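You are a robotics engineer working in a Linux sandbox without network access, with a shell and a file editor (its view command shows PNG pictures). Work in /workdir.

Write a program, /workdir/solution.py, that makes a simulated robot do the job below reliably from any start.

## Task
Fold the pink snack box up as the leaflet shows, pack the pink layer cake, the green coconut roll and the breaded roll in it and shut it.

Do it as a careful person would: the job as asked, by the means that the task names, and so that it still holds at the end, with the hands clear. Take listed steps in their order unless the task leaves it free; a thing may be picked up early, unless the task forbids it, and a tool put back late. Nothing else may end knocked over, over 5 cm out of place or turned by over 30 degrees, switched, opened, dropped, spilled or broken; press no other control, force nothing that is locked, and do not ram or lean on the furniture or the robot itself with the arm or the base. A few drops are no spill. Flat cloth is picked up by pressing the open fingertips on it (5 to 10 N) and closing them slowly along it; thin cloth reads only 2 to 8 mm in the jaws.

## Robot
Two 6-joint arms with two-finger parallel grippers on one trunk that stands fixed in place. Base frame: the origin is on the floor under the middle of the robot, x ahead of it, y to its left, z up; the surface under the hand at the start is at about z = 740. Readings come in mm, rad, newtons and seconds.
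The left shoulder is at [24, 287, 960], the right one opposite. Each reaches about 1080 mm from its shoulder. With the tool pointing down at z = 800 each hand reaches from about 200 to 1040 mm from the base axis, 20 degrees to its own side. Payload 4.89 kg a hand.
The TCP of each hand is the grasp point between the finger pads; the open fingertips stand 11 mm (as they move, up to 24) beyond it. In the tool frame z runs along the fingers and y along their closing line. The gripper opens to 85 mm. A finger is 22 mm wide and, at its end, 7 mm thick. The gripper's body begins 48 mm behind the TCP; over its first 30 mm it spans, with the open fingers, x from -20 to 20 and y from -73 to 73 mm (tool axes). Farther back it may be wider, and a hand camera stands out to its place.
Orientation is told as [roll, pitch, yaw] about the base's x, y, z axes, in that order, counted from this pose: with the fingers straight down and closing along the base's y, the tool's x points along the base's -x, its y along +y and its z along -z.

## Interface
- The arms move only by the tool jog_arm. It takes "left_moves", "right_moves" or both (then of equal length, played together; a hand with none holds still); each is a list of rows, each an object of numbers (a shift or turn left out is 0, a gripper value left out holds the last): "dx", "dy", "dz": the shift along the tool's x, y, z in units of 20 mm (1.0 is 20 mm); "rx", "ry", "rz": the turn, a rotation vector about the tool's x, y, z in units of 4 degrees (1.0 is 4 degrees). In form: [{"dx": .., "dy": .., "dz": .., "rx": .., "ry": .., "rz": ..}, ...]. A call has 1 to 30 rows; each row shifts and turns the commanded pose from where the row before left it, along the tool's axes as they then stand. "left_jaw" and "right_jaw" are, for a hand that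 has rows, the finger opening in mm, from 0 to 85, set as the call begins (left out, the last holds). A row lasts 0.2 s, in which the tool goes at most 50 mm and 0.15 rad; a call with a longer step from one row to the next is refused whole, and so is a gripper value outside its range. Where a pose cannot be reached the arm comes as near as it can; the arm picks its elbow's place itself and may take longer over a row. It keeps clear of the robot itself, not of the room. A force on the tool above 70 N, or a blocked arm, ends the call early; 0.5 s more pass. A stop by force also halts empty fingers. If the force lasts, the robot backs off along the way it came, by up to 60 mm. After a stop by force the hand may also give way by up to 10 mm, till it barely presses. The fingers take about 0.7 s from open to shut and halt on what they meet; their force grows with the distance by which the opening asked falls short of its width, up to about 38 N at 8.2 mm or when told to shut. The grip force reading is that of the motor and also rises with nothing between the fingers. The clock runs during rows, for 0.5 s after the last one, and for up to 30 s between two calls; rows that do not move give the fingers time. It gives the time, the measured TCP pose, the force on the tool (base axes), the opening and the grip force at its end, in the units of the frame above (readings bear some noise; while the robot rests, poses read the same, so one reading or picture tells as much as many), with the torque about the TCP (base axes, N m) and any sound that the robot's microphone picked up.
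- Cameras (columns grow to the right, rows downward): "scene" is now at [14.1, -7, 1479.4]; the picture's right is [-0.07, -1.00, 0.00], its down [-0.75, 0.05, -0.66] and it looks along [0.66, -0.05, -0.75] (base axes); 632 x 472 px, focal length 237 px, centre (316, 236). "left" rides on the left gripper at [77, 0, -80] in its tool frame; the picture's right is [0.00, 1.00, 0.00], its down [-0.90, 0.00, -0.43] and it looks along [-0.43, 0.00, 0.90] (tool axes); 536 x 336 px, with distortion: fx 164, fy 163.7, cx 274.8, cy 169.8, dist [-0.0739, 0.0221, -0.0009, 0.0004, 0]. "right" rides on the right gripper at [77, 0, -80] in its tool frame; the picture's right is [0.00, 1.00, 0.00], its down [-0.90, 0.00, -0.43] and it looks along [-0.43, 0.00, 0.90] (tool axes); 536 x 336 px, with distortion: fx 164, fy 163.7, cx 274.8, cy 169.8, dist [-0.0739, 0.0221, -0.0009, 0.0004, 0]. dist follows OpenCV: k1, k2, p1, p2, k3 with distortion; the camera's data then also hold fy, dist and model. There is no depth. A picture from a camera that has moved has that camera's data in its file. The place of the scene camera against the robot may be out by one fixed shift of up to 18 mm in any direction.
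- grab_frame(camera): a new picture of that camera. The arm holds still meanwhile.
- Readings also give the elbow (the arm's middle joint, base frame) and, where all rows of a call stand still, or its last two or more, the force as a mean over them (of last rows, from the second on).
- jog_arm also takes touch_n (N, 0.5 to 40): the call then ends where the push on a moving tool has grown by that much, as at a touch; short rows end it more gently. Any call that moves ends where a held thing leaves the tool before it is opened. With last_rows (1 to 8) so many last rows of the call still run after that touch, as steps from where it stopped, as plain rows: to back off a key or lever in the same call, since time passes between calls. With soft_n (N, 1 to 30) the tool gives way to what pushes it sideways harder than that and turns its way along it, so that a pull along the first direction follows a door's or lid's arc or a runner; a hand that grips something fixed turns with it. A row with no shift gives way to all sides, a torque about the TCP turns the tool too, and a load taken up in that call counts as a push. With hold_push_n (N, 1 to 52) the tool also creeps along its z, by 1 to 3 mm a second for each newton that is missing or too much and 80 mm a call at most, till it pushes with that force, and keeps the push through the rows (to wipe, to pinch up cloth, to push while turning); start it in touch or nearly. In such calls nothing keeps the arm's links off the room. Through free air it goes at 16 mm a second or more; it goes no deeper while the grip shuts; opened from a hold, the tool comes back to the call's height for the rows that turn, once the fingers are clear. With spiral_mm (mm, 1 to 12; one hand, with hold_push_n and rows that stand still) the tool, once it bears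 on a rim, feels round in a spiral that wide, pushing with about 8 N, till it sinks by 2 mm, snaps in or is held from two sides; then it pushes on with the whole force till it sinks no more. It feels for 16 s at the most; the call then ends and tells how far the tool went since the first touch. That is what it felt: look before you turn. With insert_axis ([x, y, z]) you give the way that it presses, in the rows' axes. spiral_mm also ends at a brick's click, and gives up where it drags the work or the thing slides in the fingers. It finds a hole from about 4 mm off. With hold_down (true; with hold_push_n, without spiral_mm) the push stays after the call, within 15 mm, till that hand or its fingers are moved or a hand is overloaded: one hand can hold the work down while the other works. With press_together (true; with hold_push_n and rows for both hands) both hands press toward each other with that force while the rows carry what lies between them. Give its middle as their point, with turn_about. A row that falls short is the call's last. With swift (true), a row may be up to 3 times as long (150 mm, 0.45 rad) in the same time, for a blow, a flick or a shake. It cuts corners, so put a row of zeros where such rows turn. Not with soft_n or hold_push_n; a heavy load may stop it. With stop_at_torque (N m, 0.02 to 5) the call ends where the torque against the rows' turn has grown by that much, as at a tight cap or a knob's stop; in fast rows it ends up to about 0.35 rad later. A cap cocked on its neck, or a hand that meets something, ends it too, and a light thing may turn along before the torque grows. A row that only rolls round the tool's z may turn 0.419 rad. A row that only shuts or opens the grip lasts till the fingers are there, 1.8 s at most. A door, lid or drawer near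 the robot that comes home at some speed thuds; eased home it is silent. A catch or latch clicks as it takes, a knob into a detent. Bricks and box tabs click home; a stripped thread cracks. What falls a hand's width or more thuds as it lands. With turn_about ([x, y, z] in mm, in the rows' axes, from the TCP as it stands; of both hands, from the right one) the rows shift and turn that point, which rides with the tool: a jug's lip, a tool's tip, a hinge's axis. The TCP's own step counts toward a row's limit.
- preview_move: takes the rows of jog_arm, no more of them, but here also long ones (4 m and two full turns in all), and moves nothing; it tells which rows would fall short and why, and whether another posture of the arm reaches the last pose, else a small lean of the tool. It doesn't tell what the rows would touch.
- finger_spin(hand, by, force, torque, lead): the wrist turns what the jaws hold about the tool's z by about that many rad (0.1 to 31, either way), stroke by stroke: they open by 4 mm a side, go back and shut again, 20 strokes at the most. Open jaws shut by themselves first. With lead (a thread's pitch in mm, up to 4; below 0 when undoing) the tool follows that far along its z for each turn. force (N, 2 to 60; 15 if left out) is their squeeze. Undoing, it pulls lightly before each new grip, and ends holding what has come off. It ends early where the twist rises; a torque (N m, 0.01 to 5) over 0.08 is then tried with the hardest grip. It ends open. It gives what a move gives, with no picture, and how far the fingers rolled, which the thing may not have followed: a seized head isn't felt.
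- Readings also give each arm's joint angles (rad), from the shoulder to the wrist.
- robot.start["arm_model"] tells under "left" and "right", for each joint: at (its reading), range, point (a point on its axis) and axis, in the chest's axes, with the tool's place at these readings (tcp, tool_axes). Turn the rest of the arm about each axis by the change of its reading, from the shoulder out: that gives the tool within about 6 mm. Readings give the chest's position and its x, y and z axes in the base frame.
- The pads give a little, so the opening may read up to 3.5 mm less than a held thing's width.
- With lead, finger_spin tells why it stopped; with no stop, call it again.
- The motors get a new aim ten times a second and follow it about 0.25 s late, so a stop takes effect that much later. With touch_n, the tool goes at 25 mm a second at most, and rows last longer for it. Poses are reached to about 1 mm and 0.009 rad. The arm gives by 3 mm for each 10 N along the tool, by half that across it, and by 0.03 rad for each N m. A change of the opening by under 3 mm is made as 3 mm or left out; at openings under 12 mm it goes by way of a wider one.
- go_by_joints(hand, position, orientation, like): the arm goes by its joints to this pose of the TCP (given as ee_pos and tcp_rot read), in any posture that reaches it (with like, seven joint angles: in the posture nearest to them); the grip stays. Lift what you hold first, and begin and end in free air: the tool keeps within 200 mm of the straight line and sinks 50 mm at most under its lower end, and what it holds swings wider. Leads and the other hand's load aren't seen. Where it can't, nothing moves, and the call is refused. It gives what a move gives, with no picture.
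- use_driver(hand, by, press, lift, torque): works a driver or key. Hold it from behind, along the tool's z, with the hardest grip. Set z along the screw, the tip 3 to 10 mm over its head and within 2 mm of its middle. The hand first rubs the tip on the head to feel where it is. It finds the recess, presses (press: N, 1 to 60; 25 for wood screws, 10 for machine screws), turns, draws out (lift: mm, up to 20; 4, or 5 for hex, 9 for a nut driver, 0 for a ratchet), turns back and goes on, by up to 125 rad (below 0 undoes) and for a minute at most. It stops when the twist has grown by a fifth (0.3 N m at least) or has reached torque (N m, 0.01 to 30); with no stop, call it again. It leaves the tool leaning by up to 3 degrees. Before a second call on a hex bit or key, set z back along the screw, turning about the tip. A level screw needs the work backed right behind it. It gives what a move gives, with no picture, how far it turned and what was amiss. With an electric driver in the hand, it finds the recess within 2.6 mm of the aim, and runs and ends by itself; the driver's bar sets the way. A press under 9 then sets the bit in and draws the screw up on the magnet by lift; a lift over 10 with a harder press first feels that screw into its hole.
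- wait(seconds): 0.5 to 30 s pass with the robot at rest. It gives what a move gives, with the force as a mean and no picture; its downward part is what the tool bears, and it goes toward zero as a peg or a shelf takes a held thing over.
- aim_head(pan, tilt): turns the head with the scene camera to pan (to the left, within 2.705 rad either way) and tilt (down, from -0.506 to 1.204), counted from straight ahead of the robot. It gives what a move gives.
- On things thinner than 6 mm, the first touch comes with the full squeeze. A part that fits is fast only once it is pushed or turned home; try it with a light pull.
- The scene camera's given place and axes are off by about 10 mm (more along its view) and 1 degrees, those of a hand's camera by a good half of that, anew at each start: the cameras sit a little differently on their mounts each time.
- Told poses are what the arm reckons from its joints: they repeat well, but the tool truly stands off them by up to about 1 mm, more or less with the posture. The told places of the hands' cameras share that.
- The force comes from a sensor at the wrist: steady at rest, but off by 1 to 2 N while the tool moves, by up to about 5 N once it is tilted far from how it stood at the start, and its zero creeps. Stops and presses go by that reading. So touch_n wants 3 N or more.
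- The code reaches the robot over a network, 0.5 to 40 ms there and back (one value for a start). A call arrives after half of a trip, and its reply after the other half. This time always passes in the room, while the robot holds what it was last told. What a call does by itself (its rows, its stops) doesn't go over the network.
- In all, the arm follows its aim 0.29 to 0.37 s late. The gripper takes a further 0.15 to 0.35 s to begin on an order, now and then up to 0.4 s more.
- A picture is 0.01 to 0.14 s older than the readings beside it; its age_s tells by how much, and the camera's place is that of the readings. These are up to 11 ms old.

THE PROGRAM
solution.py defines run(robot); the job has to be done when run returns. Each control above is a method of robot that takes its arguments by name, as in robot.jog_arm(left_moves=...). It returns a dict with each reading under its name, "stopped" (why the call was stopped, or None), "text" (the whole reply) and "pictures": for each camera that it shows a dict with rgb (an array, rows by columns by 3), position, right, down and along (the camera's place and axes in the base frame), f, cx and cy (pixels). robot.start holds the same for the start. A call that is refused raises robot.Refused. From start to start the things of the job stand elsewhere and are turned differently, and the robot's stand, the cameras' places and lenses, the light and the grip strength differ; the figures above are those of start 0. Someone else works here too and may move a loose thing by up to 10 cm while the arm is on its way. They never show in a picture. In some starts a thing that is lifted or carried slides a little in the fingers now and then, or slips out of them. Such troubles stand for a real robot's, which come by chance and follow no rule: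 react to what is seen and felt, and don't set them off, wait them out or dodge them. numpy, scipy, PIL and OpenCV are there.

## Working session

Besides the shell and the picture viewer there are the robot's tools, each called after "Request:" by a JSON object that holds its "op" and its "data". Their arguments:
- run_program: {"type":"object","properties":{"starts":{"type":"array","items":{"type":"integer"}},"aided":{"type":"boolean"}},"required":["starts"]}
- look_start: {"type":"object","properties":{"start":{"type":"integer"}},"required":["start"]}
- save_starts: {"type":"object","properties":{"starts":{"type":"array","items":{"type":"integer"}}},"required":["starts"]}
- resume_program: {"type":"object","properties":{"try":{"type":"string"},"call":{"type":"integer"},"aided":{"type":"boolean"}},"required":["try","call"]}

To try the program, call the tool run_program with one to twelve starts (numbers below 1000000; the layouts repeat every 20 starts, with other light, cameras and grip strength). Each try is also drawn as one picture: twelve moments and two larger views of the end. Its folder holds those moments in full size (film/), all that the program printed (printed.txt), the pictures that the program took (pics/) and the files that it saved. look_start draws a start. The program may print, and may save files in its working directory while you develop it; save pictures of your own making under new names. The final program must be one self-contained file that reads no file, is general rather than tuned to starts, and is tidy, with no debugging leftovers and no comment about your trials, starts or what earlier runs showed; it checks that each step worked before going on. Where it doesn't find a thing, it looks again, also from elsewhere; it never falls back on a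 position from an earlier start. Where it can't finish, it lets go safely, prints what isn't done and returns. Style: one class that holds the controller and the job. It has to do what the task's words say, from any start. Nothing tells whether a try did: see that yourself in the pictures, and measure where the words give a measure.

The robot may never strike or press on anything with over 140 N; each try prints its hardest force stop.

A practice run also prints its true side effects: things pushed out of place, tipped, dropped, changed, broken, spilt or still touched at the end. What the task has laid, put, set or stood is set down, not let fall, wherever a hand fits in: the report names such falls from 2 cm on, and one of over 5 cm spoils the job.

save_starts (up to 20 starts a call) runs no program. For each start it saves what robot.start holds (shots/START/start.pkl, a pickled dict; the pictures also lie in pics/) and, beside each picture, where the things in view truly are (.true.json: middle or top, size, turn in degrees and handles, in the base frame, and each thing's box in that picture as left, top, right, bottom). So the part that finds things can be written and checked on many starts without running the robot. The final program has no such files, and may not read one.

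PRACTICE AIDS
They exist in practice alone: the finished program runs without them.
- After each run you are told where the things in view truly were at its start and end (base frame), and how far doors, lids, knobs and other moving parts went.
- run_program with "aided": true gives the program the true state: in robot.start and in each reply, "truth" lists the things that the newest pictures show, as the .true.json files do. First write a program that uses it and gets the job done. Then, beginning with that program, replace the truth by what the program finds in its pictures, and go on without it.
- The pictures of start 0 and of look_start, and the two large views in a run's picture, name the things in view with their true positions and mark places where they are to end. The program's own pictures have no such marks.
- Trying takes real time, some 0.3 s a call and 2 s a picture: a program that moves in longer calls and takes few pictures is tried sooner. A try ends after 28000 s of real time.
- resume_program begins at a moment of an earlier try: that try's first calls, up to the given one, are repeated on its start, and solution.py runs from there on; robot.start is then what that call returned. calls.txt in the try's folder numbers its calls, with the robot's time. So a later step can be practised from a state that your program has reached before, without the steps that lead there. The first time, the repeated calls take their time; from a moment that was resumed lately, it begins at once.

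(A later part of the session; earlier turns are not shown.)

View /workdir/v/a.png

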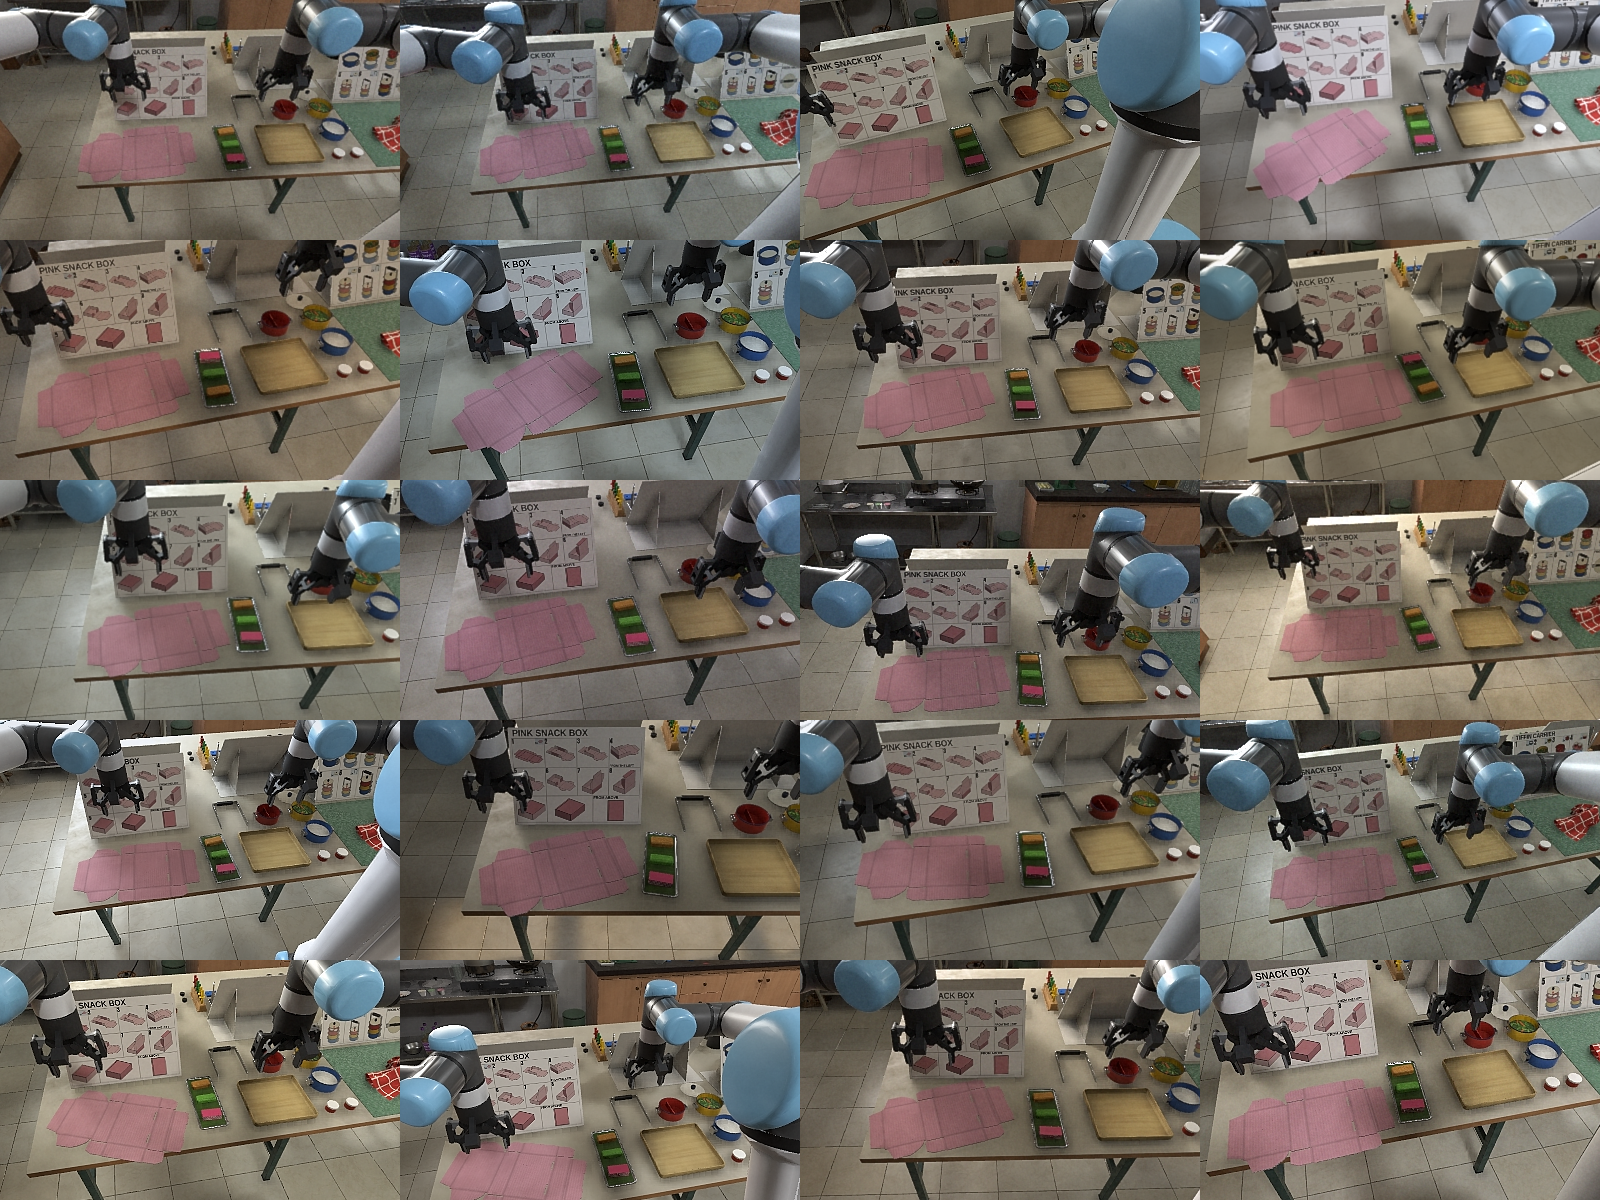

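```bash
cd /workdir && python3 -c "
import json,pickle,numpy as np
from collections import defaultdict
np.set_printoptions(precision=1,suppress=True)
A=defaultdict(lambda:defaultdict(list))
for s in range(20):
  T={}
  for c in ['left','right','scene']:
    d=json.load(open('shots/%d/pics/000_%s.true.json'%(s,c)))
    for x in d['things']: T[x['name']]=x
  b=T['pink snack box']; c=np.array(b['centre'])
  l=T.get('pink snack box lid flap',T['pink snack box lid'])
  v=np.array(l['centre'])-c; a=np.arctan2(-v[0],v[1])
  R=np.array([[np.cos(a),-np.sin(a),0],[np.sin(a),np.cos(a),0],[0,0,1]])
  for n,x in T.items():
    if n.startswith('pink snack box'):
      for k in ['centre','pivot','top']:
        if k in x: A[n][k].append((np.array(x[k])-c)@R)
      if 'handles' in x: A[n]['h'].append((np.array(x['handles'][0])-c)@R)
      if 'axis' in x: A[n]['ax'].append(np.array(x['axis'])@R); A[n]['so'].append(x['shut_open']); A[n]['now'].append([x['now']])
    elif n in('leaflet','steel cake dish','square bamboo tray'): print(s,n,x['centre'],x['size'],x['yaw'],x['foot_top_z'])
for n in A: print(n,len(A[n]['centre']),{k:np.mean(v,0) for k,v in A[n].items() if len(v)})
" | sed 's/array//g'; for s in 0 1 2 3 4 5 6 7; do cat shots/$s/pics/000_left.json | cut -d'"' -f9-; echo; done
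```

```text
1 steel cake dish [642.0, -206.0, 744.0] [100.0, 250.0, 8.0] -88.0 [740.0, 748.0]
1 square bamboo tray [638.0, -480.0, 751.0] [230.0, 210.0, 22.0] -90.0 [740.0, 762.0]
2 square bamboo tray [638.0, -480.0, 751.0] [230.0, 210.0, 22.0] -90.0 [740.0, 762.0]
2 steel cake dish [649.0, -207.0, 744.0] [100.0, 250.0, 8.0] -92.0 [740.0, 748.0]
3 steel cake dish [655.0, -239.0, 744.0] [100.0, 250.0, 8.0] -90.0 [740.0, 748.0]
3 square bamboo tray [638.0, -480.0, 751.0] [230.0, 210.0, 22.0] -90.0 [740.0, 762.0]
4 square bamboo tray [638.0, -480.0, 751.0] [230.0, 210.0, 22.0] -90.0 [740.0, 762.0]
4 leaflet [924.0, 40.0, 873.0] [420.0, 193.0, 265.0] -90.0 [740.0, 1005.0]
5 square bamboo tray [638.0, -480.0, 751.0] [230.0, 210.0, 22.0] -90.0 [740.0, 762.0]
5 steel cake dish [636.0, -251.0, 744.0] [100.0, 250.0, 8.0] -94.0 [740.0, 748.0]
6 steel cake dish [651.0, -216.0, 744.0] [100.0, 250.0, 8.0] -92.0 [740.0, 748.0]
6 square bamboo tray [638.0, -480.0, 751.0] [230.0, 210.0, 22.0] -90.0 [740.0, 762.0]
7 steel cake dish [682.0, -327.0, 744.0] [100.0, 250.0, 8.0] 94.0 [740.0, 748.0]
8 steel cake dish [666.0, -258.0, 744.0] [100.0, 250.0, 8.0] -91.0 [740.0, 748.0]
8 square bamboo tray [638.0, -530.0, 751.0] [230.0, 210.0, 22.0] -90.0 [740.0, 762.0]
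9 square bamboo tray [638.0, -480.0, 751.0] [230.0, 210.0, 22.0] -90.0 [740.0, 762.0]
9 steel cake dish [636.0, -238.0, 744.0] [100.0, 250.0, 8.0] -88.0 [740.0, 748.0]
10 steel cake dish [660.0, -223.0, 744.0] [100.0, 250.0, 8.0] -96.0 [740.0, 748.0]
11 leaflet [924.0, 40.0, 873.0] [420.0, 193.0, 265.0] -90.0 [740.0, 1005.0]
12 square bamboo tray [638.0, -480.0, 751.0] [230.0, 210.0, 22.0] -90.0 [740.0, 762.0]
13 square bamboo tray [638.0, -480.0, 751.0] [230.0, 210.0, 22.0] -90.0 [740.0, 762.0]
14 square bamboo tray [688.0, -580.0, 751.0] [230.0, 210.0, 22.0] -90.0 [740.0, 762.0]
14 steel cake dish [690.0, -309.0, 744.0] [100.0, 250.0, 8.0] -100.0 [740.0, 748.0]
15 steel cake dish [692.0, -307.0, 744.0] [100.0, 250.0, 8.0] -89.0 [740.0, 748.0]
16 square bamboo tray [638.0, -480.0, 751.0] [230.0, 210.0, 22.0] -90.0 [740.0, 762.0]
17 steel cake dish [658.0, -236.0, 744.0] [100.0, 250.0, 8.0] -89.0 [740.0, 748.0]
17 square bamboo tray [638.0, -480.0, 751.0] [230.0, 210.0, 22.0] -90.0 [740.0, 762.0]
18 square bamboo tray [638.0, -480.0, 751.0] [230.0, 210.0, 22.0] -90.0 [740.0, 762.0]
18 steel cake dish [636.0, -222.0, 744.0] [100.0, 250.0, 8.0] -90.0 [740.0, 748.0]
19 steel cake dish [650.0, -224.0, 744.0] [100.0, 250.0, 8.0] -93.0 [740.0, 748.0]
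19 square bamboo tray [638.0, -480.0, 751.0] [230.0, 210.0, 22.0] -90.0 [740.0, 762.0]
pink snack box 20 {'centre': ([0., 0., 0.])}
pink snack box inside 0 {'top': ([-0.1,  1.7,  2. ])}
pink snack box back wall 20 {'centre': ([-0.1, 91.8,  0. ]), 'pivot': ([-0. , 66.6,  0. ]), 'ax': ([ 1., -0.,  0.]), 'so': ([90.,  0.]), 'now': ([0.])}
pink snack box left side 20 {'centre': ([-111.6,    0. ,    0. ]), 'pivot': ([-86.7,  -0.1,   0. ]), 'ax': ([0., 1., 0.]), 'so': ([90.,  0.]), 'now': ([0.])}
pink snack box left back ear 20 {'centre': ([-111.6,   91.2,    0. ]), 'pivot': ([-112.3,   63.1,    0. ]), 'h': ([-101.5,  112.7,    0. ]), 'ax': ([ 1., -0.,  0.]), 'so': ([90.,  0.]), 'now': ([0.])}
pink snack box right side 9 {'centre': ([111.7,  -0.1,   0. ]), 'pivot': ([86.6,  0. ,  0. ]), 'ax': ([-0., -1.,  0.]), 'so': ([90.,  0.]), 'now': ([0.])}
pink snack box right back ear 16 {'centre': ([111.3,  91.1,   0. ]), 'pivot': ([112.2,  63.2,   0. ]), 'h': ([107.1, 112.7,   0. ]), 'ax': ([ 1., -0.,  0.]), 'so': ([90.,  0.]), 'now': ([0.])}
pink snack box lid 20 {'centre': ([  0. , 178.3,   0. ]), 'pivot': ([ -0. , 116.6,   0. ]), 'ax': ([ 1., -0.,  0.]), 'so': ([90.,  0.]), 'now': ([0.])}
pink snack box front wall 12 {'centre': ([ -0.1, -91.6,   0. ]), 'pivot': ([ -0.2, -66.5,   0. ]), 'ax': ([-1., -0.,  0.]), 'so': ([90.,  0.]), 'now': ([0.])}
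pink snack box wall top 6 {'centre': ([  -0.2, -120. ,    0. ]), 'pivot': ([  -0.2, -116.8,    0. ]), 'ax': ([-1.,  0.,  0.]), 'so': ([90.,  0.]), 'now': ([0.])}
pink snack box left lid wing 20 {'centre': ([-100.6,  181.3,    0. ]), 'pivot': ([-82.1, 178.4,   0. ]), 'h': ([-116. ,  193.2,    0. ]), 'ax': ([0., 1., 0.]), 'so': ([90.,  0.]), 'now': ([0.])}
pink snack box right lid wing 13 {'centre': ([100.6, 181.2,   0. ]), 'pivot': ([ 82. , 178.3,   0. ]), 'h': ([116., 193.,   0.]), 'ax': ([-0., -1.,  0.]), 'so': ([90.,  0.]), 'now': ([0.])}
pink snack box left front ear 12 {'centre': ([-111.7,  -92.5,    0. ]), 'pivot': ([-112.4,  -63.3,    0. ]), 'h': ([-101.5, -115.3,    0. ]), 'ax': ([-1., -0.,  0.]), 'so': ([90.,  0.]), 'now': ([0.])}
pink snack box lid flap 13 {'centre': ([ -0. , 260.2,   0. ]), 'pivot': ([  0. , 239.7,   0. ]), 'h': ([  0.1, 273.7,   0. ]), 'ax': ([ 1., -0.,  0.]), 'so': ([90.,  0.]), 'now': ([0.])}
pink snack box inner wall 4 {'centre': ([  -0., -148.,    0.]), 'pivot': ([   0. , -123.6,    0. ]), 'h': ([   0.1, -164.8,    0. ]), 'ax': ([-1., -0.,  0.]), 'so': ([90.,  0.]), 'now': ([0.])}
pink snack box right front ear 1 {'centre': ([111.8, -92.5,   0. ]), 'pivot': ([112.3, -63.4,   0. ]), 'h': ([ 107.9, -114.7,    0. ]), 'ax': ([-1., -0.,  0.]), 'so': ([90.,  0.]), 'now': ([0.])}
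: [0.4324, 0.0014, -0.9016], "f": 164.0, "cx": 274.8, "cy": 169.8, "fy": 163.7, "dist": [-0.0739, 0.0221, -0.0009, 0.0004, 0], "model": "radial", "age_s": 0.021}

: [0.4295, -0.0003, -0.9031], "f": 164.0, "cx": 274.8, "cy": 169.8, "fy": 163.7, "dist": [-0.0739, 0.0221, -0.0009, 0.0004, 0], "model": "radial", "age_s": 0.043}

: [0.4293, -0.0008, -0.9031], "f": 164.0, "cx": 274.8, "cy": 169.8, "fy": 163.7, "dist": [-0.0739, 0.0221, -0.0009, 0.0004, 0], "model": "radial", "age_s": 0.045}

: [0.4288, 0.0008, -0.9034], "f": 164.0, "cx": 274.8, "cy": 169.8, "fy": 163.7, "dist": [-0.0739, 0.0221, -0.0009, 0.0004, 0], "model": "radial", "age_s": 0.116}

: [0.4295, 0.0008, -0.903], "f": 164.0, "cx": 274.8, "cy": 169.8, "fy": 163.7, "dist": [-0.0739, 0.0221, -0.0009, 0.0004, 0], "model": "radial", "age_s": 0.041}

: [0.4309, -0.0014, -0.9024], "f": 164.0, "cx": 274.8, "cy": 169.8, "fy": 163.7, "dist": [-0.0739, 0.0221, -0.0009, 0.0004, 0], "model": "radial", "age_s": 0.044}

: [0.434, 0.0022, -0.9009], "f": 164.0, "cx": 274.8, "cy": 169.8, "fy": 163.7, "dist": [-0.0739, 0.0221, -0.0009, 0.0004, 0], "model": "radial", "age_s": 0.039}

: [0.4307, -0.001, -0.9025], "f": 164.0, "cx": 274.8, "cy": 169.8, "fy": 163.7, "dist": [-0.0739, 0.0221, -0.0009, 0.0004, 0], "model": "radial", "age_s": 0.016}
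```

```bash
mkdir -p /workdir/dev && cd /workdir && cat > dev/lib0.py <<'EOF'
import numpy as np, cv2, pickle
from scipy.spatial.transform import Rotation as Rot
np.set_printoptions(precision=1, suppress=True, linewidth=200)
R0 = np.diag([-1.0, 1.0, -1.0])
def rpy(r, p, y):
    return Rot.from_euler('xyz', [r, p, y], degrees=True).as_matrix() @ R0
class Base:
    def __init__(self, robot):
        self.robot = robot
        self.last = robot.start
        self.cmd = {h: self.meas(h) for h in ('left', 'right')}
    def meas(self, h):
        return np.array(self.last[h + '_ee_pos'], float), Rot.from_euler('xyz', self.last[h + '_tcp_rot']).as_matrix() @ R0
    def move(self, left=None, right=None, step=30., ang=7., jaws={}, **kw):
        T = {h: t for h, t in (('left', left), ('right', right)) if t is not None}
        n = 1
        for h, (p, R) in T.items():
            p0, Ra = self.cmd[h]
            n = max(n, int(np.ceil(np.linalg.norm(np.array(p) - p0) / step)), int(np.ceil(np.degrees(Rot.from_matrix(Ra.T @ R).magnitude()) / ang)))
        rows = {}
        for h, (p, R) in T.items():
            p0, Ra = self.cmd[h]
            rv = Rot.from_matrix(Ra.T @ R).as_rotvec() / n
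            d = (np.array(p) - p0) / n
            rows[h] = []
            for i in range(n):
                t = Ra.T @ d / 20
                r = np.degrees(rv) / 4
                rows[h].append(dict(zip(('dx', 'dy', 'dz', 'rx', 'ry', 'rz'), map(float, [*t, *r]))))
                Ra = Ra @ Rot.from_rotvec(rv).as_matrix()
        for i in range(0, n, 30):
            a = {h + '_moves': rows[h][i:i + 30] for h in T}
            a.update({h + '_jaw': j for h, j in jaws.items()})
            self.last = self.robot.jog_arm(**a, **kw)
            if self.last['stopped']:
                print('STOP', self.last['stopped']); break
        for h in T:
            self.cmd[h] = self.meas(h) if self.last['stopped'] else (np.array(T[h][0], float), T[h][1])
            print(h, 'cmd', self.cmd[h][0], 'err', self.meas(h)[0] - self.cmd[h][0], np.degrees(Rot.from_matrix(self.meas(h)[1] @ self.cmd[h][1].T).as_rotvec()), 'F', self.last[h + '_force'], self.last[h + '_joint angles'])
        return self.last
    def snap(self, cam, name):
        r = self.robot.grab_frame(camera=cam)
        pickle.dump(r['pictures'][cam], open(name + '.pkl', 'wb'))
        return r
EOF
cat dev/lib0.py > solution.py; cat >> solution.py <<'EOF'
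def run(robot):
    b = Base(robot)
    r = b.move(left=([700, 140, 1020], rpy(0, -45, 0)))
    print(r['text']); print(r.keys(), r['pictures'].keys())
    k = 0
    for x, z in ((850, 930), (835, 860), (815, 800)):
        for y in (170, 40, -90):
            b.move(left=([x - 40, y, z], rpy(0, -55, 0)))
            r = b.snap('left', 'leaf%d' % k); k += 1
        b.move(left=([x - 60, 170, z], rpy(0, -55, 0)))
    print(r['text']); print(r.keys())
    b.move(left=([700, 170, 850], rpy(0, -55, 0)))
    k = 0
    for y in (300, 180, 60, -60):
        for x in (620, 740):
            b.move(left=([x, y, 800], rpy(0, 10, 0)))
            b.snap('left', 'blank%d' % k); k += 1
    b.move(left=([640, 100, 950], rpy(0, 0, 0)))
EOF
```

```text
(no output)
```

Request:
{"op": "run_program", "data": {"starts": [0], "aided": true}}

```text
start 0: the program ran to its end; ended at 43 s after 40 calls; force stops 0; side effects: none; picture: runs/002_start0/film.png
truly, at the start (base frame, mm): pink snack box middle [639.0, 79.0, 741.0], turned 4.0 degrees; pink layer cake middle [565.0, -247.0, 754.0], turned -90.0 degrees; pink snack box inside top [639.0, 81.0, 743.0], turned 4.0 degrees; green coconut roll middle [640.0, -241.0, 755.0], turned -86.0 degrees; breaded roll middle [715.0, -236.0, 755.0], turned -82.0 degrees; pink snack box back wall middle [632.0, 171.0, 741.0], turned to -0.0 degrees (shut 90.0, open 0.0); pink snack box left side middle [528.0, 71.0, 741.0], turned to -0.0 degrees (shut 90.0, open 0.0); pink snack box left back ear middle [521.0, 162.0, 741.0], turned to 0.0 degrees (shut 90.0, open 0.0); pink snack box right side middle [751.0, 87.0, 741.0], turned to -0.0 degrees (shut 90.0, open 0.0); pink snack box right back ear middle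 [744.0, 178.0, 741.0], turned to 0.0 degrees (shut 90.0, open 0.0); pink snack box lid middle [626.0, 257.0, 741.0], turned to -0.0 degrees (shut 90.0, open 0.0); pink snack box front wall middle [646.0, -12.0, 741.0], turned to -0.0 degrees (shut 90.0, open 0.0); pink snack box wall top middle [648.0, -41.0, 741.0], turned to -0.0 degrees (shut 90.0, open 0.0); pink snack box left lid wing middle [525.0, 252.0, 741.0], turned to 0.0 degrees (shut 90.0, open 0.0); pink snack box right lid wing middle [726.0, 267.0, 741.0], turned to 0.0 degrees (shut 90.0, open 0.0); pink snack box left front ear middle [535.0, -21.0, 741.0], turned to -0.0 degrees (shut 90.0, open 0.0)
truly, at the end (base frame, mm): pink snack box middle [639.0, 79.0, 741.0], turned 4.0 degrees; pink layer cake middle [565.0, -247.0, 754.0], turned -90.0 degrees; pink snack box inside top [639.0, 81.0, 743.0], turned 4.0 degrees; green coconut roll middle [640.0, -241.0, 755.0], turned -86.0 degrees; breaded roll middle [715.0, -236.0, 755.0], turned -82.0 degrees; pink snack box back wall middle [632.0, 171.0, 741.0], turned to -0.0 degrees (shut 90.0, open 0.0); pink snack box right side middle [751.0, 87.0, 741.0], turned to -0.0 degrees (shut 90.0, open 0.0); pink snack box front wall middle [646.0, -12.0, 741.0], turned to -0.0 degrees (shut 90.0, open 0.0); pink snack box left side middle [528.0, 71.0, 741.0], turned to -0.0 degrees (shut 90.0, open 0.0); pink snack box right back ear middle [744.0, 178.0, 741.0], turned to 0.0 degrees (shut 90.0, open 0.0); pink snack box left back ear middle [521.0, 162.0, 741.0], turned to 0.0 degrees (shut 90.0, open 0.0); pink snack box wall top middle [648.0, -41.0, 741.0], turned to -0.0 degrees (shut 90.0, open 0.0); pink snack box lid middle [626.0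, 257.0, 741.0], turned to -0.0 degrees (shut 90.0, open 0.0); pink snack box right front ear middle [757.0, -5.0, 741.0], turned to -0.0 degrees (shut 90.0, open 0.0); pink snack box left front ear middle [535.0, -21.0, 741.0], turned to -0.0 degrees (shut 90.0, open 0.0); pink snack box inner wall middle [650.0, -69.0, 741.0], turned to -0.0 degrees (shut 90.0, open 0.0)
truly, parts that move: pink snack box back wall turns from 90 (shut) to 0 (open) degrees: -0 at the start, -0 to -0 on the way, -0 at the end; pink snack box left side turns from 90 (shut) to 0 (open) degrees: -0 at the start, -0 to -0 on the way, -0 at the end; pink snack box left back ear turns from 90 (shut) to 0 (open) degrees: 0 at the start, 0 to 0 on the way, 0 at the end; pink snack box right side turns from 90 (shut) to 0 (open) degrees: -0 at the start, -0 to -0 on the way, -0 at the end; pink snack box right back ear turns from 90 (shut) to 0 (open) degrees: 0 at the start, 0 to 0 on the way, 0 at the end; pink snack box lid turns from 90 (shut) to 0 (open) degrees: -0 at the start, -0 to -0 on the way, -0 at the end; pink snack box front wall turns from 90 (shut) to 0 (open) degrees: -0 at the start, -0 to -0 on the way, -0 at the end; pink snack box wall top turns from 90 (shut) to 0 (open) degrees: -0 at the start, -0 to -0 on the way, -0 at the end
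 F [-0.8, -0.3, -2.4] [0.208, 0.677, 0.0, 1.784, 3.412, 1.74, 0.12]
left cmd [795. 170. 860.] err [-0.3 -0.5 -0.7] [-0.1 -0.1 -0.1] F [-1.1, -0.7, -1.9] [0.208, 0.822, 0.0, 1.763, 3.536, 1.74, 0.12]
left cmd [795.  40. 860.] err [-0.2 -0.2 -0.5] [ 0. -0.  0.] F [-2.0, 0.2, -2.5] [0.412, 0.906, 0.0, 1.55, 3.374, 1.904, 0.246]
left cmd [795. -90. 860.] err [-0.5 -0.1 -0.8] [ 0.  -0.   0.1] F [-1.4, -0.1, -2.6] [0.578, 1.037, 0.0, 1.241, 3.152, 2.035, 0.36]
left cmd [775. 170. 860.] err [-0.6  0.  -0.9] [-0.1 -0.1 -0.1] F [-1.9, -1.1, -1.3] [0.215, 0.799, 0.0, 1.822, 3.573, 1.745, 0.124]
left cmd [775. 170. 800.] err [-0.1  0.4 -1.2] [-0.1 -0.1 -0.1] F [-1.6, -0.5, -2.2] [0.215, 0.929, 0.0, 1.794, 3.674, 1.745, 0.124]
left cmd [775.  40. 800.] err [ 0.   0.3 -0.9] [ 0.  -0.   0.1] F [-1.4, -0.5, -1.8] [0.424, 0.998, 0.0, 1.581, 3.496, 1.915, 0.253]
left cmd [775. -90. 800.] err [ 0.   0.4 -1. ] [ 0.  -0.   0.1] F [-1.2, 0.1, -2.5] [0.593, 1.114, 0.0, 1.278, 3.26, 2.047, 0.37]
left cmd [755. 170. 800.] err [-0.3  0.5 -1.5] [-0.1 -0.1 -0.1] F [-1.5, -1.6, -2.3] [0.222, 0.911, 0.0, 1.852, 3.712, 1.751, 0.129]
taken
dict_keys(['stopped', 'text', 'taken', 'truth', 'pictures'])
left cmd [700. 170. 850.] err [-0.7  0.6 -1.7] [-0.1 -0.1 -0.1] F [-2.2, -0.8, -2.9] [0.246, 0.749, 0.0, 2.026, 3.721, 1.772, 0.143]
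left cmd [620. 300. 800.] err [-0.8  0.  -1.3] [-0.3  0.  -0.1] F [-0.4, -0.4, 0.4] [-0.024, 0.536, 0.0, 1.799, 2.159, 1.571, -0.026]
left cmd [740. 300. 800.] err [-0.9  0.6 -2. ] [-0.2  0.2 -0.1] F [-0.6, 0.4, 1.0] [-0.021, 0.759, 0.0, 1.391, 1.972, 1.571, -0.023]
left cmd [620. 180. 800.] err [-1.1  0.  -1.7] [-0.2  0.  -0.1] F [0.0, 0.3, 1.0] [0.171, 0.597, 0.0, 1.691, 2.117, 1.539, 0.168]
left cmd [740. 180. 800.] err [-0.7 -0.2 -1.7] [-0.2  0.2 -0.1] F [0.4, 0.2, 0.4] [0.143, 0.82, 0.0, 1.274, 1.918, 1.543, 0.14]
left cmd [620.  60. 800.] err [-0.9  0.1 -1.4] [-0.2 -0.  -0.1] F [-0.4, -0.3, 0.8] [0.346, 0.696, 0.0, 1.51, 2.044, 1.51, 0.339]
left cmd [740.  60. 800.] err [-1.2 -0.1 -1.4] [-0.2  0.2 -0.1] F [-0.1, -0.3, 0.2] [0.295, 0.925, 0.0, 1.073, 1.829, 1.517, 0.288]
left cmd [620. -60. 800.] err [-1.5  0.3 -0.9] [-0.2 -0.1 -0. ] F [0.4, -0.4, 0.6] [0.497, 0.838, 0.0, 1.246, 1.932, 1.485, 0.49]
left cmd [740. -60. 800.] err [-1.6  0.5 -2.1] [-0.2  0.1 -0.1] F [-0.4, 0.3, 0.5] [0.431, 1.094, 0.0, 0.74, 1.676, 1.494, 0.424]
left cmd [640. 100. 950.] err [-1.5  0.7 -1.7] [-0.1  0.2  0. ] F [-0.9, -1.1, 0.0] [0.298, 0.454, 0.0, 1.513, 1.963, 1.569, 0.298]
```

```bash
cd /workdir && ls runs/002_start0 runs/002_start0/* | head -80; head -30 runs/002_start0/printed.txt; python3 -c "
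import pickle,cv2,numpy as np,glob
f=lambda n:pickle.load(open(glob.glob('runs/002_start0/**/%s.pkl'%n,recursive=True)[0],'rb'))['rgb'][::-1,::-1,::-1]
cv2.imwrite('v/a.png',np.vstack([np.hstack([f('leaf%d'%(3*i+j)) for j in range(3)]) for i in range(3)]))
cv2.imwrite('v/b.png',np.vstack([np.hstack([f('blank%d'%(2*j+1-i)) for j in range(4)]) for i in range(2)]))
"
```

```text
runs/002_start0/blank0.pkl
runs/002_start0/blank1.pkl
runs/002_start0/blank2.pkl
runs/002_start0/blank3.pkl
runs/002_start0/blank4.pkl
runs/002_start0/blank5.pkl
runs/002_start0/blank6.pkl
runs/002_start0/blank7.pkl
runs/002_start0/calls.txt
runs/002_start0/film.png
runs/002_start0/leaf0.pkl
runs/002_start0/leaf1.pkl
runs/002_start0/leaf2.pkl
runs/002_start0/leaf3.pkl
runs/002_start0/leaf4.pkl
runs/002_start0/leaf5.pkl
runs/002_start0/leaf6.pkl
runs/002_start0/leaf7.pkl
runs/002_start0/leaf8.pkl
runs/002_start0/printed.txt
runs/002_start0/solution.py

runs/002_start0:
blank0.pkl
blank1.pkl
blank2.pkl
blank3.pkl
blank4.pkl
blank5.pkl
blank6.pkl
blank7.pkl
calls.txt
film
film.png
leaf0.pkl
leaf1.pkl
leaf2.pkl
leaf3.pkl
leaf4.pkl
leaf5.pkl
leaf6.pkl
leaf7.pkl
leaf8.pkl
pics
printed.txt
solution.py

runs/002_start0/film:
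00_0s.png
01_6s.png
02_6s.png
03_11s.png
04_17s.png
05_25s.png
06_25s.png
07_30s.png
08_36s.png
09_41s.png
10_41s.png
11_43s.png

runs/002_start0/pics:
000_left.json
000_left.png
000_right.json
000_right.png
000_scene.json
000_scene.png
003_left.json
003_left.png
006_left.json
006_left.png
008_left.json
008_left.png
012_left.json
012_left.png
014_left.json
014_left.png
016_left.json
016_left.png
left cmd [ 700.  140. 1020.] err [-0.4 -0.1 -0.1] [-0.1  0.3 -0.2] F [-2.4, -0.8, -1.3] [0.288, 0.347, 0.0, 1.873, 2.979, 1.77, 0.206]
time_s: 2.1
left_ee_pos: [699.6, 139.9, 1019.9]
left_tcp_rot: [-0.002, -0.78, -0.002]
left_force: [-2.4, -0.8, -1.3]
left_wrist_torque: [0.07, -0.45, -0.02]
left_gripper_width: 85.1
left_finger_force: 0.1
left_joint angles: [0.288, 0.347, 0.0, 1.873, 2.979, 1.77, 0.206]
left_elbow: [197.2, 372.0, 1359.9]
right_ee_pos: [560.3, -324.3, 1050.4]
right_tcp_rot: [0.0, 0.0, 0.0]
right_force: [-0.3, 0.5, -0.3]
right_wrist_torque: [-0.06, -0.05, 0.0]
right_gripper_width: 85.1
right_finger_force: 0.2
right_joint angles: [-0.077, 0.024, 0.0, 1.785, 1.81, 1.571, -0.077]
right_elbow: [70.9, -414.0, 1385.1]
left joints allow a turn about the tool's z of: [3.142, -2.793]
chest position: [-0.3, -0.1, 960.1]
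chest axes: [[1.0, 0.0, 0.0], [0.0, 1.0, 0.0], [0.0, 0.0, 1.0]]
head pan, tilt: [-0.07, 0.846]
dict_keys(['stopped', 'text', 'time_s', 'left_ee_pos', 'left_tcp_rot', 'left_force', 'left_wrist_torque', 'left_gripper_width', 'left_finger_force', 'left_joint angles', 'left_elbow', 'right_ee_pos', 'right_tcp_rot', 'right_force', 'right_wrist_torque', 'right_gripper_width', 'right_finger_force', 'right_joint angles', 'right_elbow', "left joints allow a turn about the tool's z of", 'chest position', 'chest axes', 'head pan, tilt', 'truth', 'pictures']) dict_keys([])
left cmd [810. 170. 930.] err [ 0.   0.5 -0.5] [-0.1 -0.  -0.1] F [-1.1, -0.4, -2.2] [0.201, 0.705, 0.0, 1.723, 3.379, 1.735, 0.117]
left cmd [810.  40. 930.] err [ 0.1  0.3 -0.2] [ 0.  -0.   0.1] F [-1.3, -1.1, -2.2] [0.401, 0.806, 0.0, 1.506, 3.234, 1.897, 0.239]
left cmd [810. -90. 930.] err [ 0.   0.  -0.1] [ 0.  -0.   0.1] F [-2.0, 0.0, -2.5] [0.567, 0.955, 0.0, 1.194, 3.026, 2.026, 0.351]
left cmd [790. 170. 930.] err [-0.6  0.3 -0.3] [-0.1 -0.1 -0.1] F [-0.8, -0.3, -2.4] [0.208, 0.677, 0.0, 1.784, 3.412, 1.74, 0.12]
left cmd [795. 170. 860.] err [-0.3 -0.5 -0.7] [-0.1 -0.1 -0.1] F [-1.1, -0.7, -1.9] [0.208, 0.822, 0.0, 1.763, 3.536, 1.74, 0.12]
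left cmd [795.  40. 860.] err [-0.2 -0.2 -0.5] [ 0. -0.  0.] F [-2.0, 0.2, -2.5] [0.412, 0.906, 0.0, 1.55, 3.374, 1.904, 0.246]
left cmd [795. -90. 860.] err [-0.5 -0.1 -0.8] [ 0.  -0.   0.1] F [-1.4, -0.1, -2.6] [0.578, 1.037, 0.0, 1.241, 3.152, 2.035, 0.36]
```

View /workdir/v/a.png

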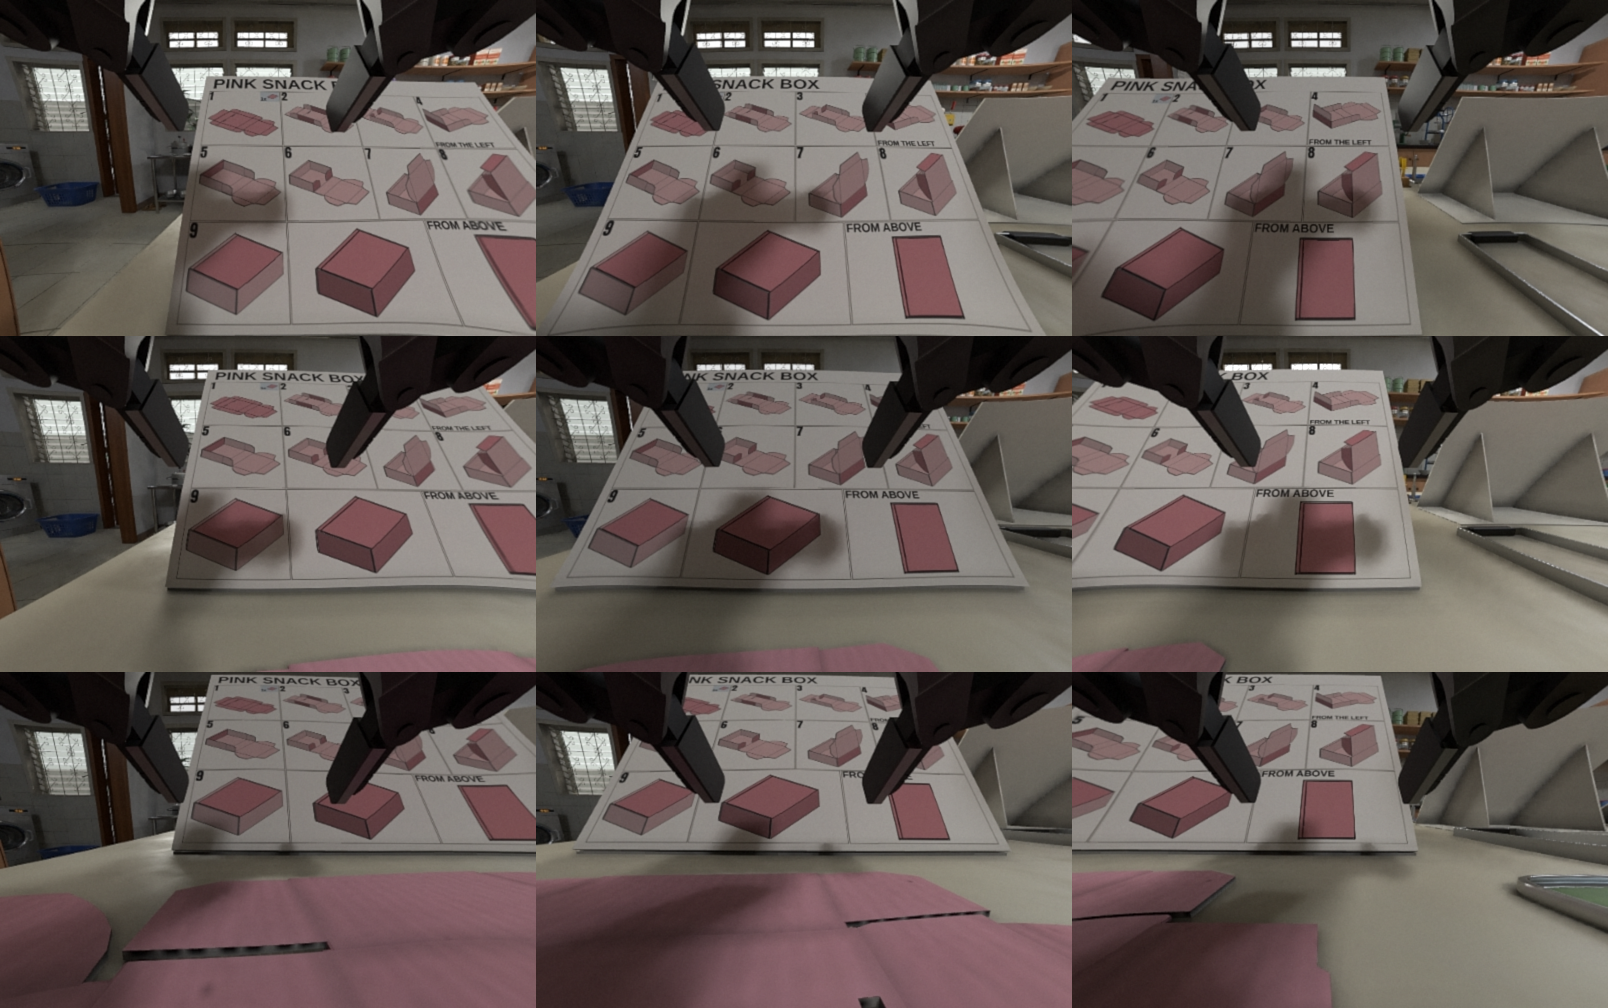

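```bash
cd /workdir && cat > dev/vis.py <<'EOF'
import numpy as np, cv2, pickle, json, glob
def project(pic, P):
    d = np.asarray(P, float) - pic['position']
    z = d @ np.asarray(pic['along']); x = d @ np.asarray(pic['right']) / z; y = d @ np.asarray(pic['down']) / z
    r2 = x*x+y*y
    if 'dist' in pic:
        k1,k2,p1,p2,k3 = pic['dist']
        g = 1+k1*r2+k2*r2*r2+k3*r2**3
        x, y = x*g+2*p1*x*y+p2*(r2+2*x*x), y*g+p1*(r2+2*y*y)+2*p2*x*y
    uv = np.stack([pic['f']*x+pic['cx'], pic.get('fy',pic['f'])*y+pic['cy']], -1)
    uv[z<=1] = -1e4
    return uv
def load(path):
    p = json.load(open(path.replace('.png','.json'))); p['rgb']=cv2.imread(path)[:,:,::-1].copy(); return p
EOF
python3 -c "
import sys; sys.path.insert(0,'dev')
from vis import *
a=np.radians(4.2); c=np.array([639.2,79,743]); k=3
u,v=np.meshgrid(np.arange(160,-160,-1/k),np.arange(300,-200,-1/k),indexing='ij')
P=np.stack([c[0]+u*np.cos(a)-v*np.sin(a),c[1]+u*np.sin(a)+v*np.cos(a),u*0+743],-1)
best=np.full(u.shape,1e9); out=np.zeros(u.shape+(3,),np.uint8)
for i in range(8):
  p=pickle.load(open('runs/002_start0/blank%d.pkl'%i,'rb'))
  uv=project(p,P).astype(np.float32)
  im=cv2.remap(p['rgb'],uv[...,0],uv[...,1],cv2.INTER_CUBIC)
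  d=np.hypot(uv[...,0]-275,(uv[...,1]-120)*1.2)+1e3*(uv[...,1]>200)
  m=d<best; out[m]=im[m]; best[m]=d[m]
out=out[:,:,::-1].copy()
for t in range(-200,301,20):
  x=int((300-t)*k); cv2.line(out,(x,0),(x,8),(0,0,0)); cv2.putText(out,str(t),(x-10,20),0,.35,(0,0,0))
  for s in range(-160,161,20): cv2.circle(out,(x,int((160-s)*k)),1,(255,255,255),-1)
for s in range(-160,161,20): cv2.putText(out,str(s),(2,int((160-s)*k)+4),0,.35,(0,0,0))
cv2.imwrite('v/b.png',out)
"
cat dev/lib0.py > solution.py; cat >> solution.py <<'EOF'
def run(robot):
    b = Base(robot)
    b.move(left=([760, 170, 1040], rpy(0, -80, 0)))
    k = 0
    for x, z, p in ((900, 1035, -80), (865, 960, -65)):
        for y in (190, 90, -10, -110):
            b.move(left=([x, y, z], rpy(0, p, 0)))
            r = b.snap('left', 'leaf%d' % k); k += 1
        b.move(left=([x - 60, 190, z], rpy(0, p, 0)))
    b.move(left=([600, 170, 1000], rpy(0, 0, 0)))
    b.move(left=([600, 80, 900], rpy(0, -65, -90)), right=([600, -80, 820], rpy(0, 0, 0)))
    b.snap('left', 'g0'); b.snap('scene', 's0')
    b.move(right=([600, -80, 820], rpy(0, 0, -90)))
    b.snap('left', 'g1')
    b.move(right=([600, -80, 820], rpy(0, 0, -90)), jaws={'right': 0}); robot.wait(seconds=1)
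    b.snap('left', 'g2')
    b.move(right=([600, -80, 820], rpy(0, 0, 0)))
    b.snap('left', 'g3')
    b.move(right=([600, -80, 820], rpy(0, 0, 90)))
    b.snap('left', 'g4'); b.snap('scene', 's1'); b.snap('right', 'r0')
    b.move(right=([600, 20, 820], rpy(0, 0, 90)), left=([600, 180, 900], rpy(0, -65, -90)))
EOF
```

```text
(no output)
```

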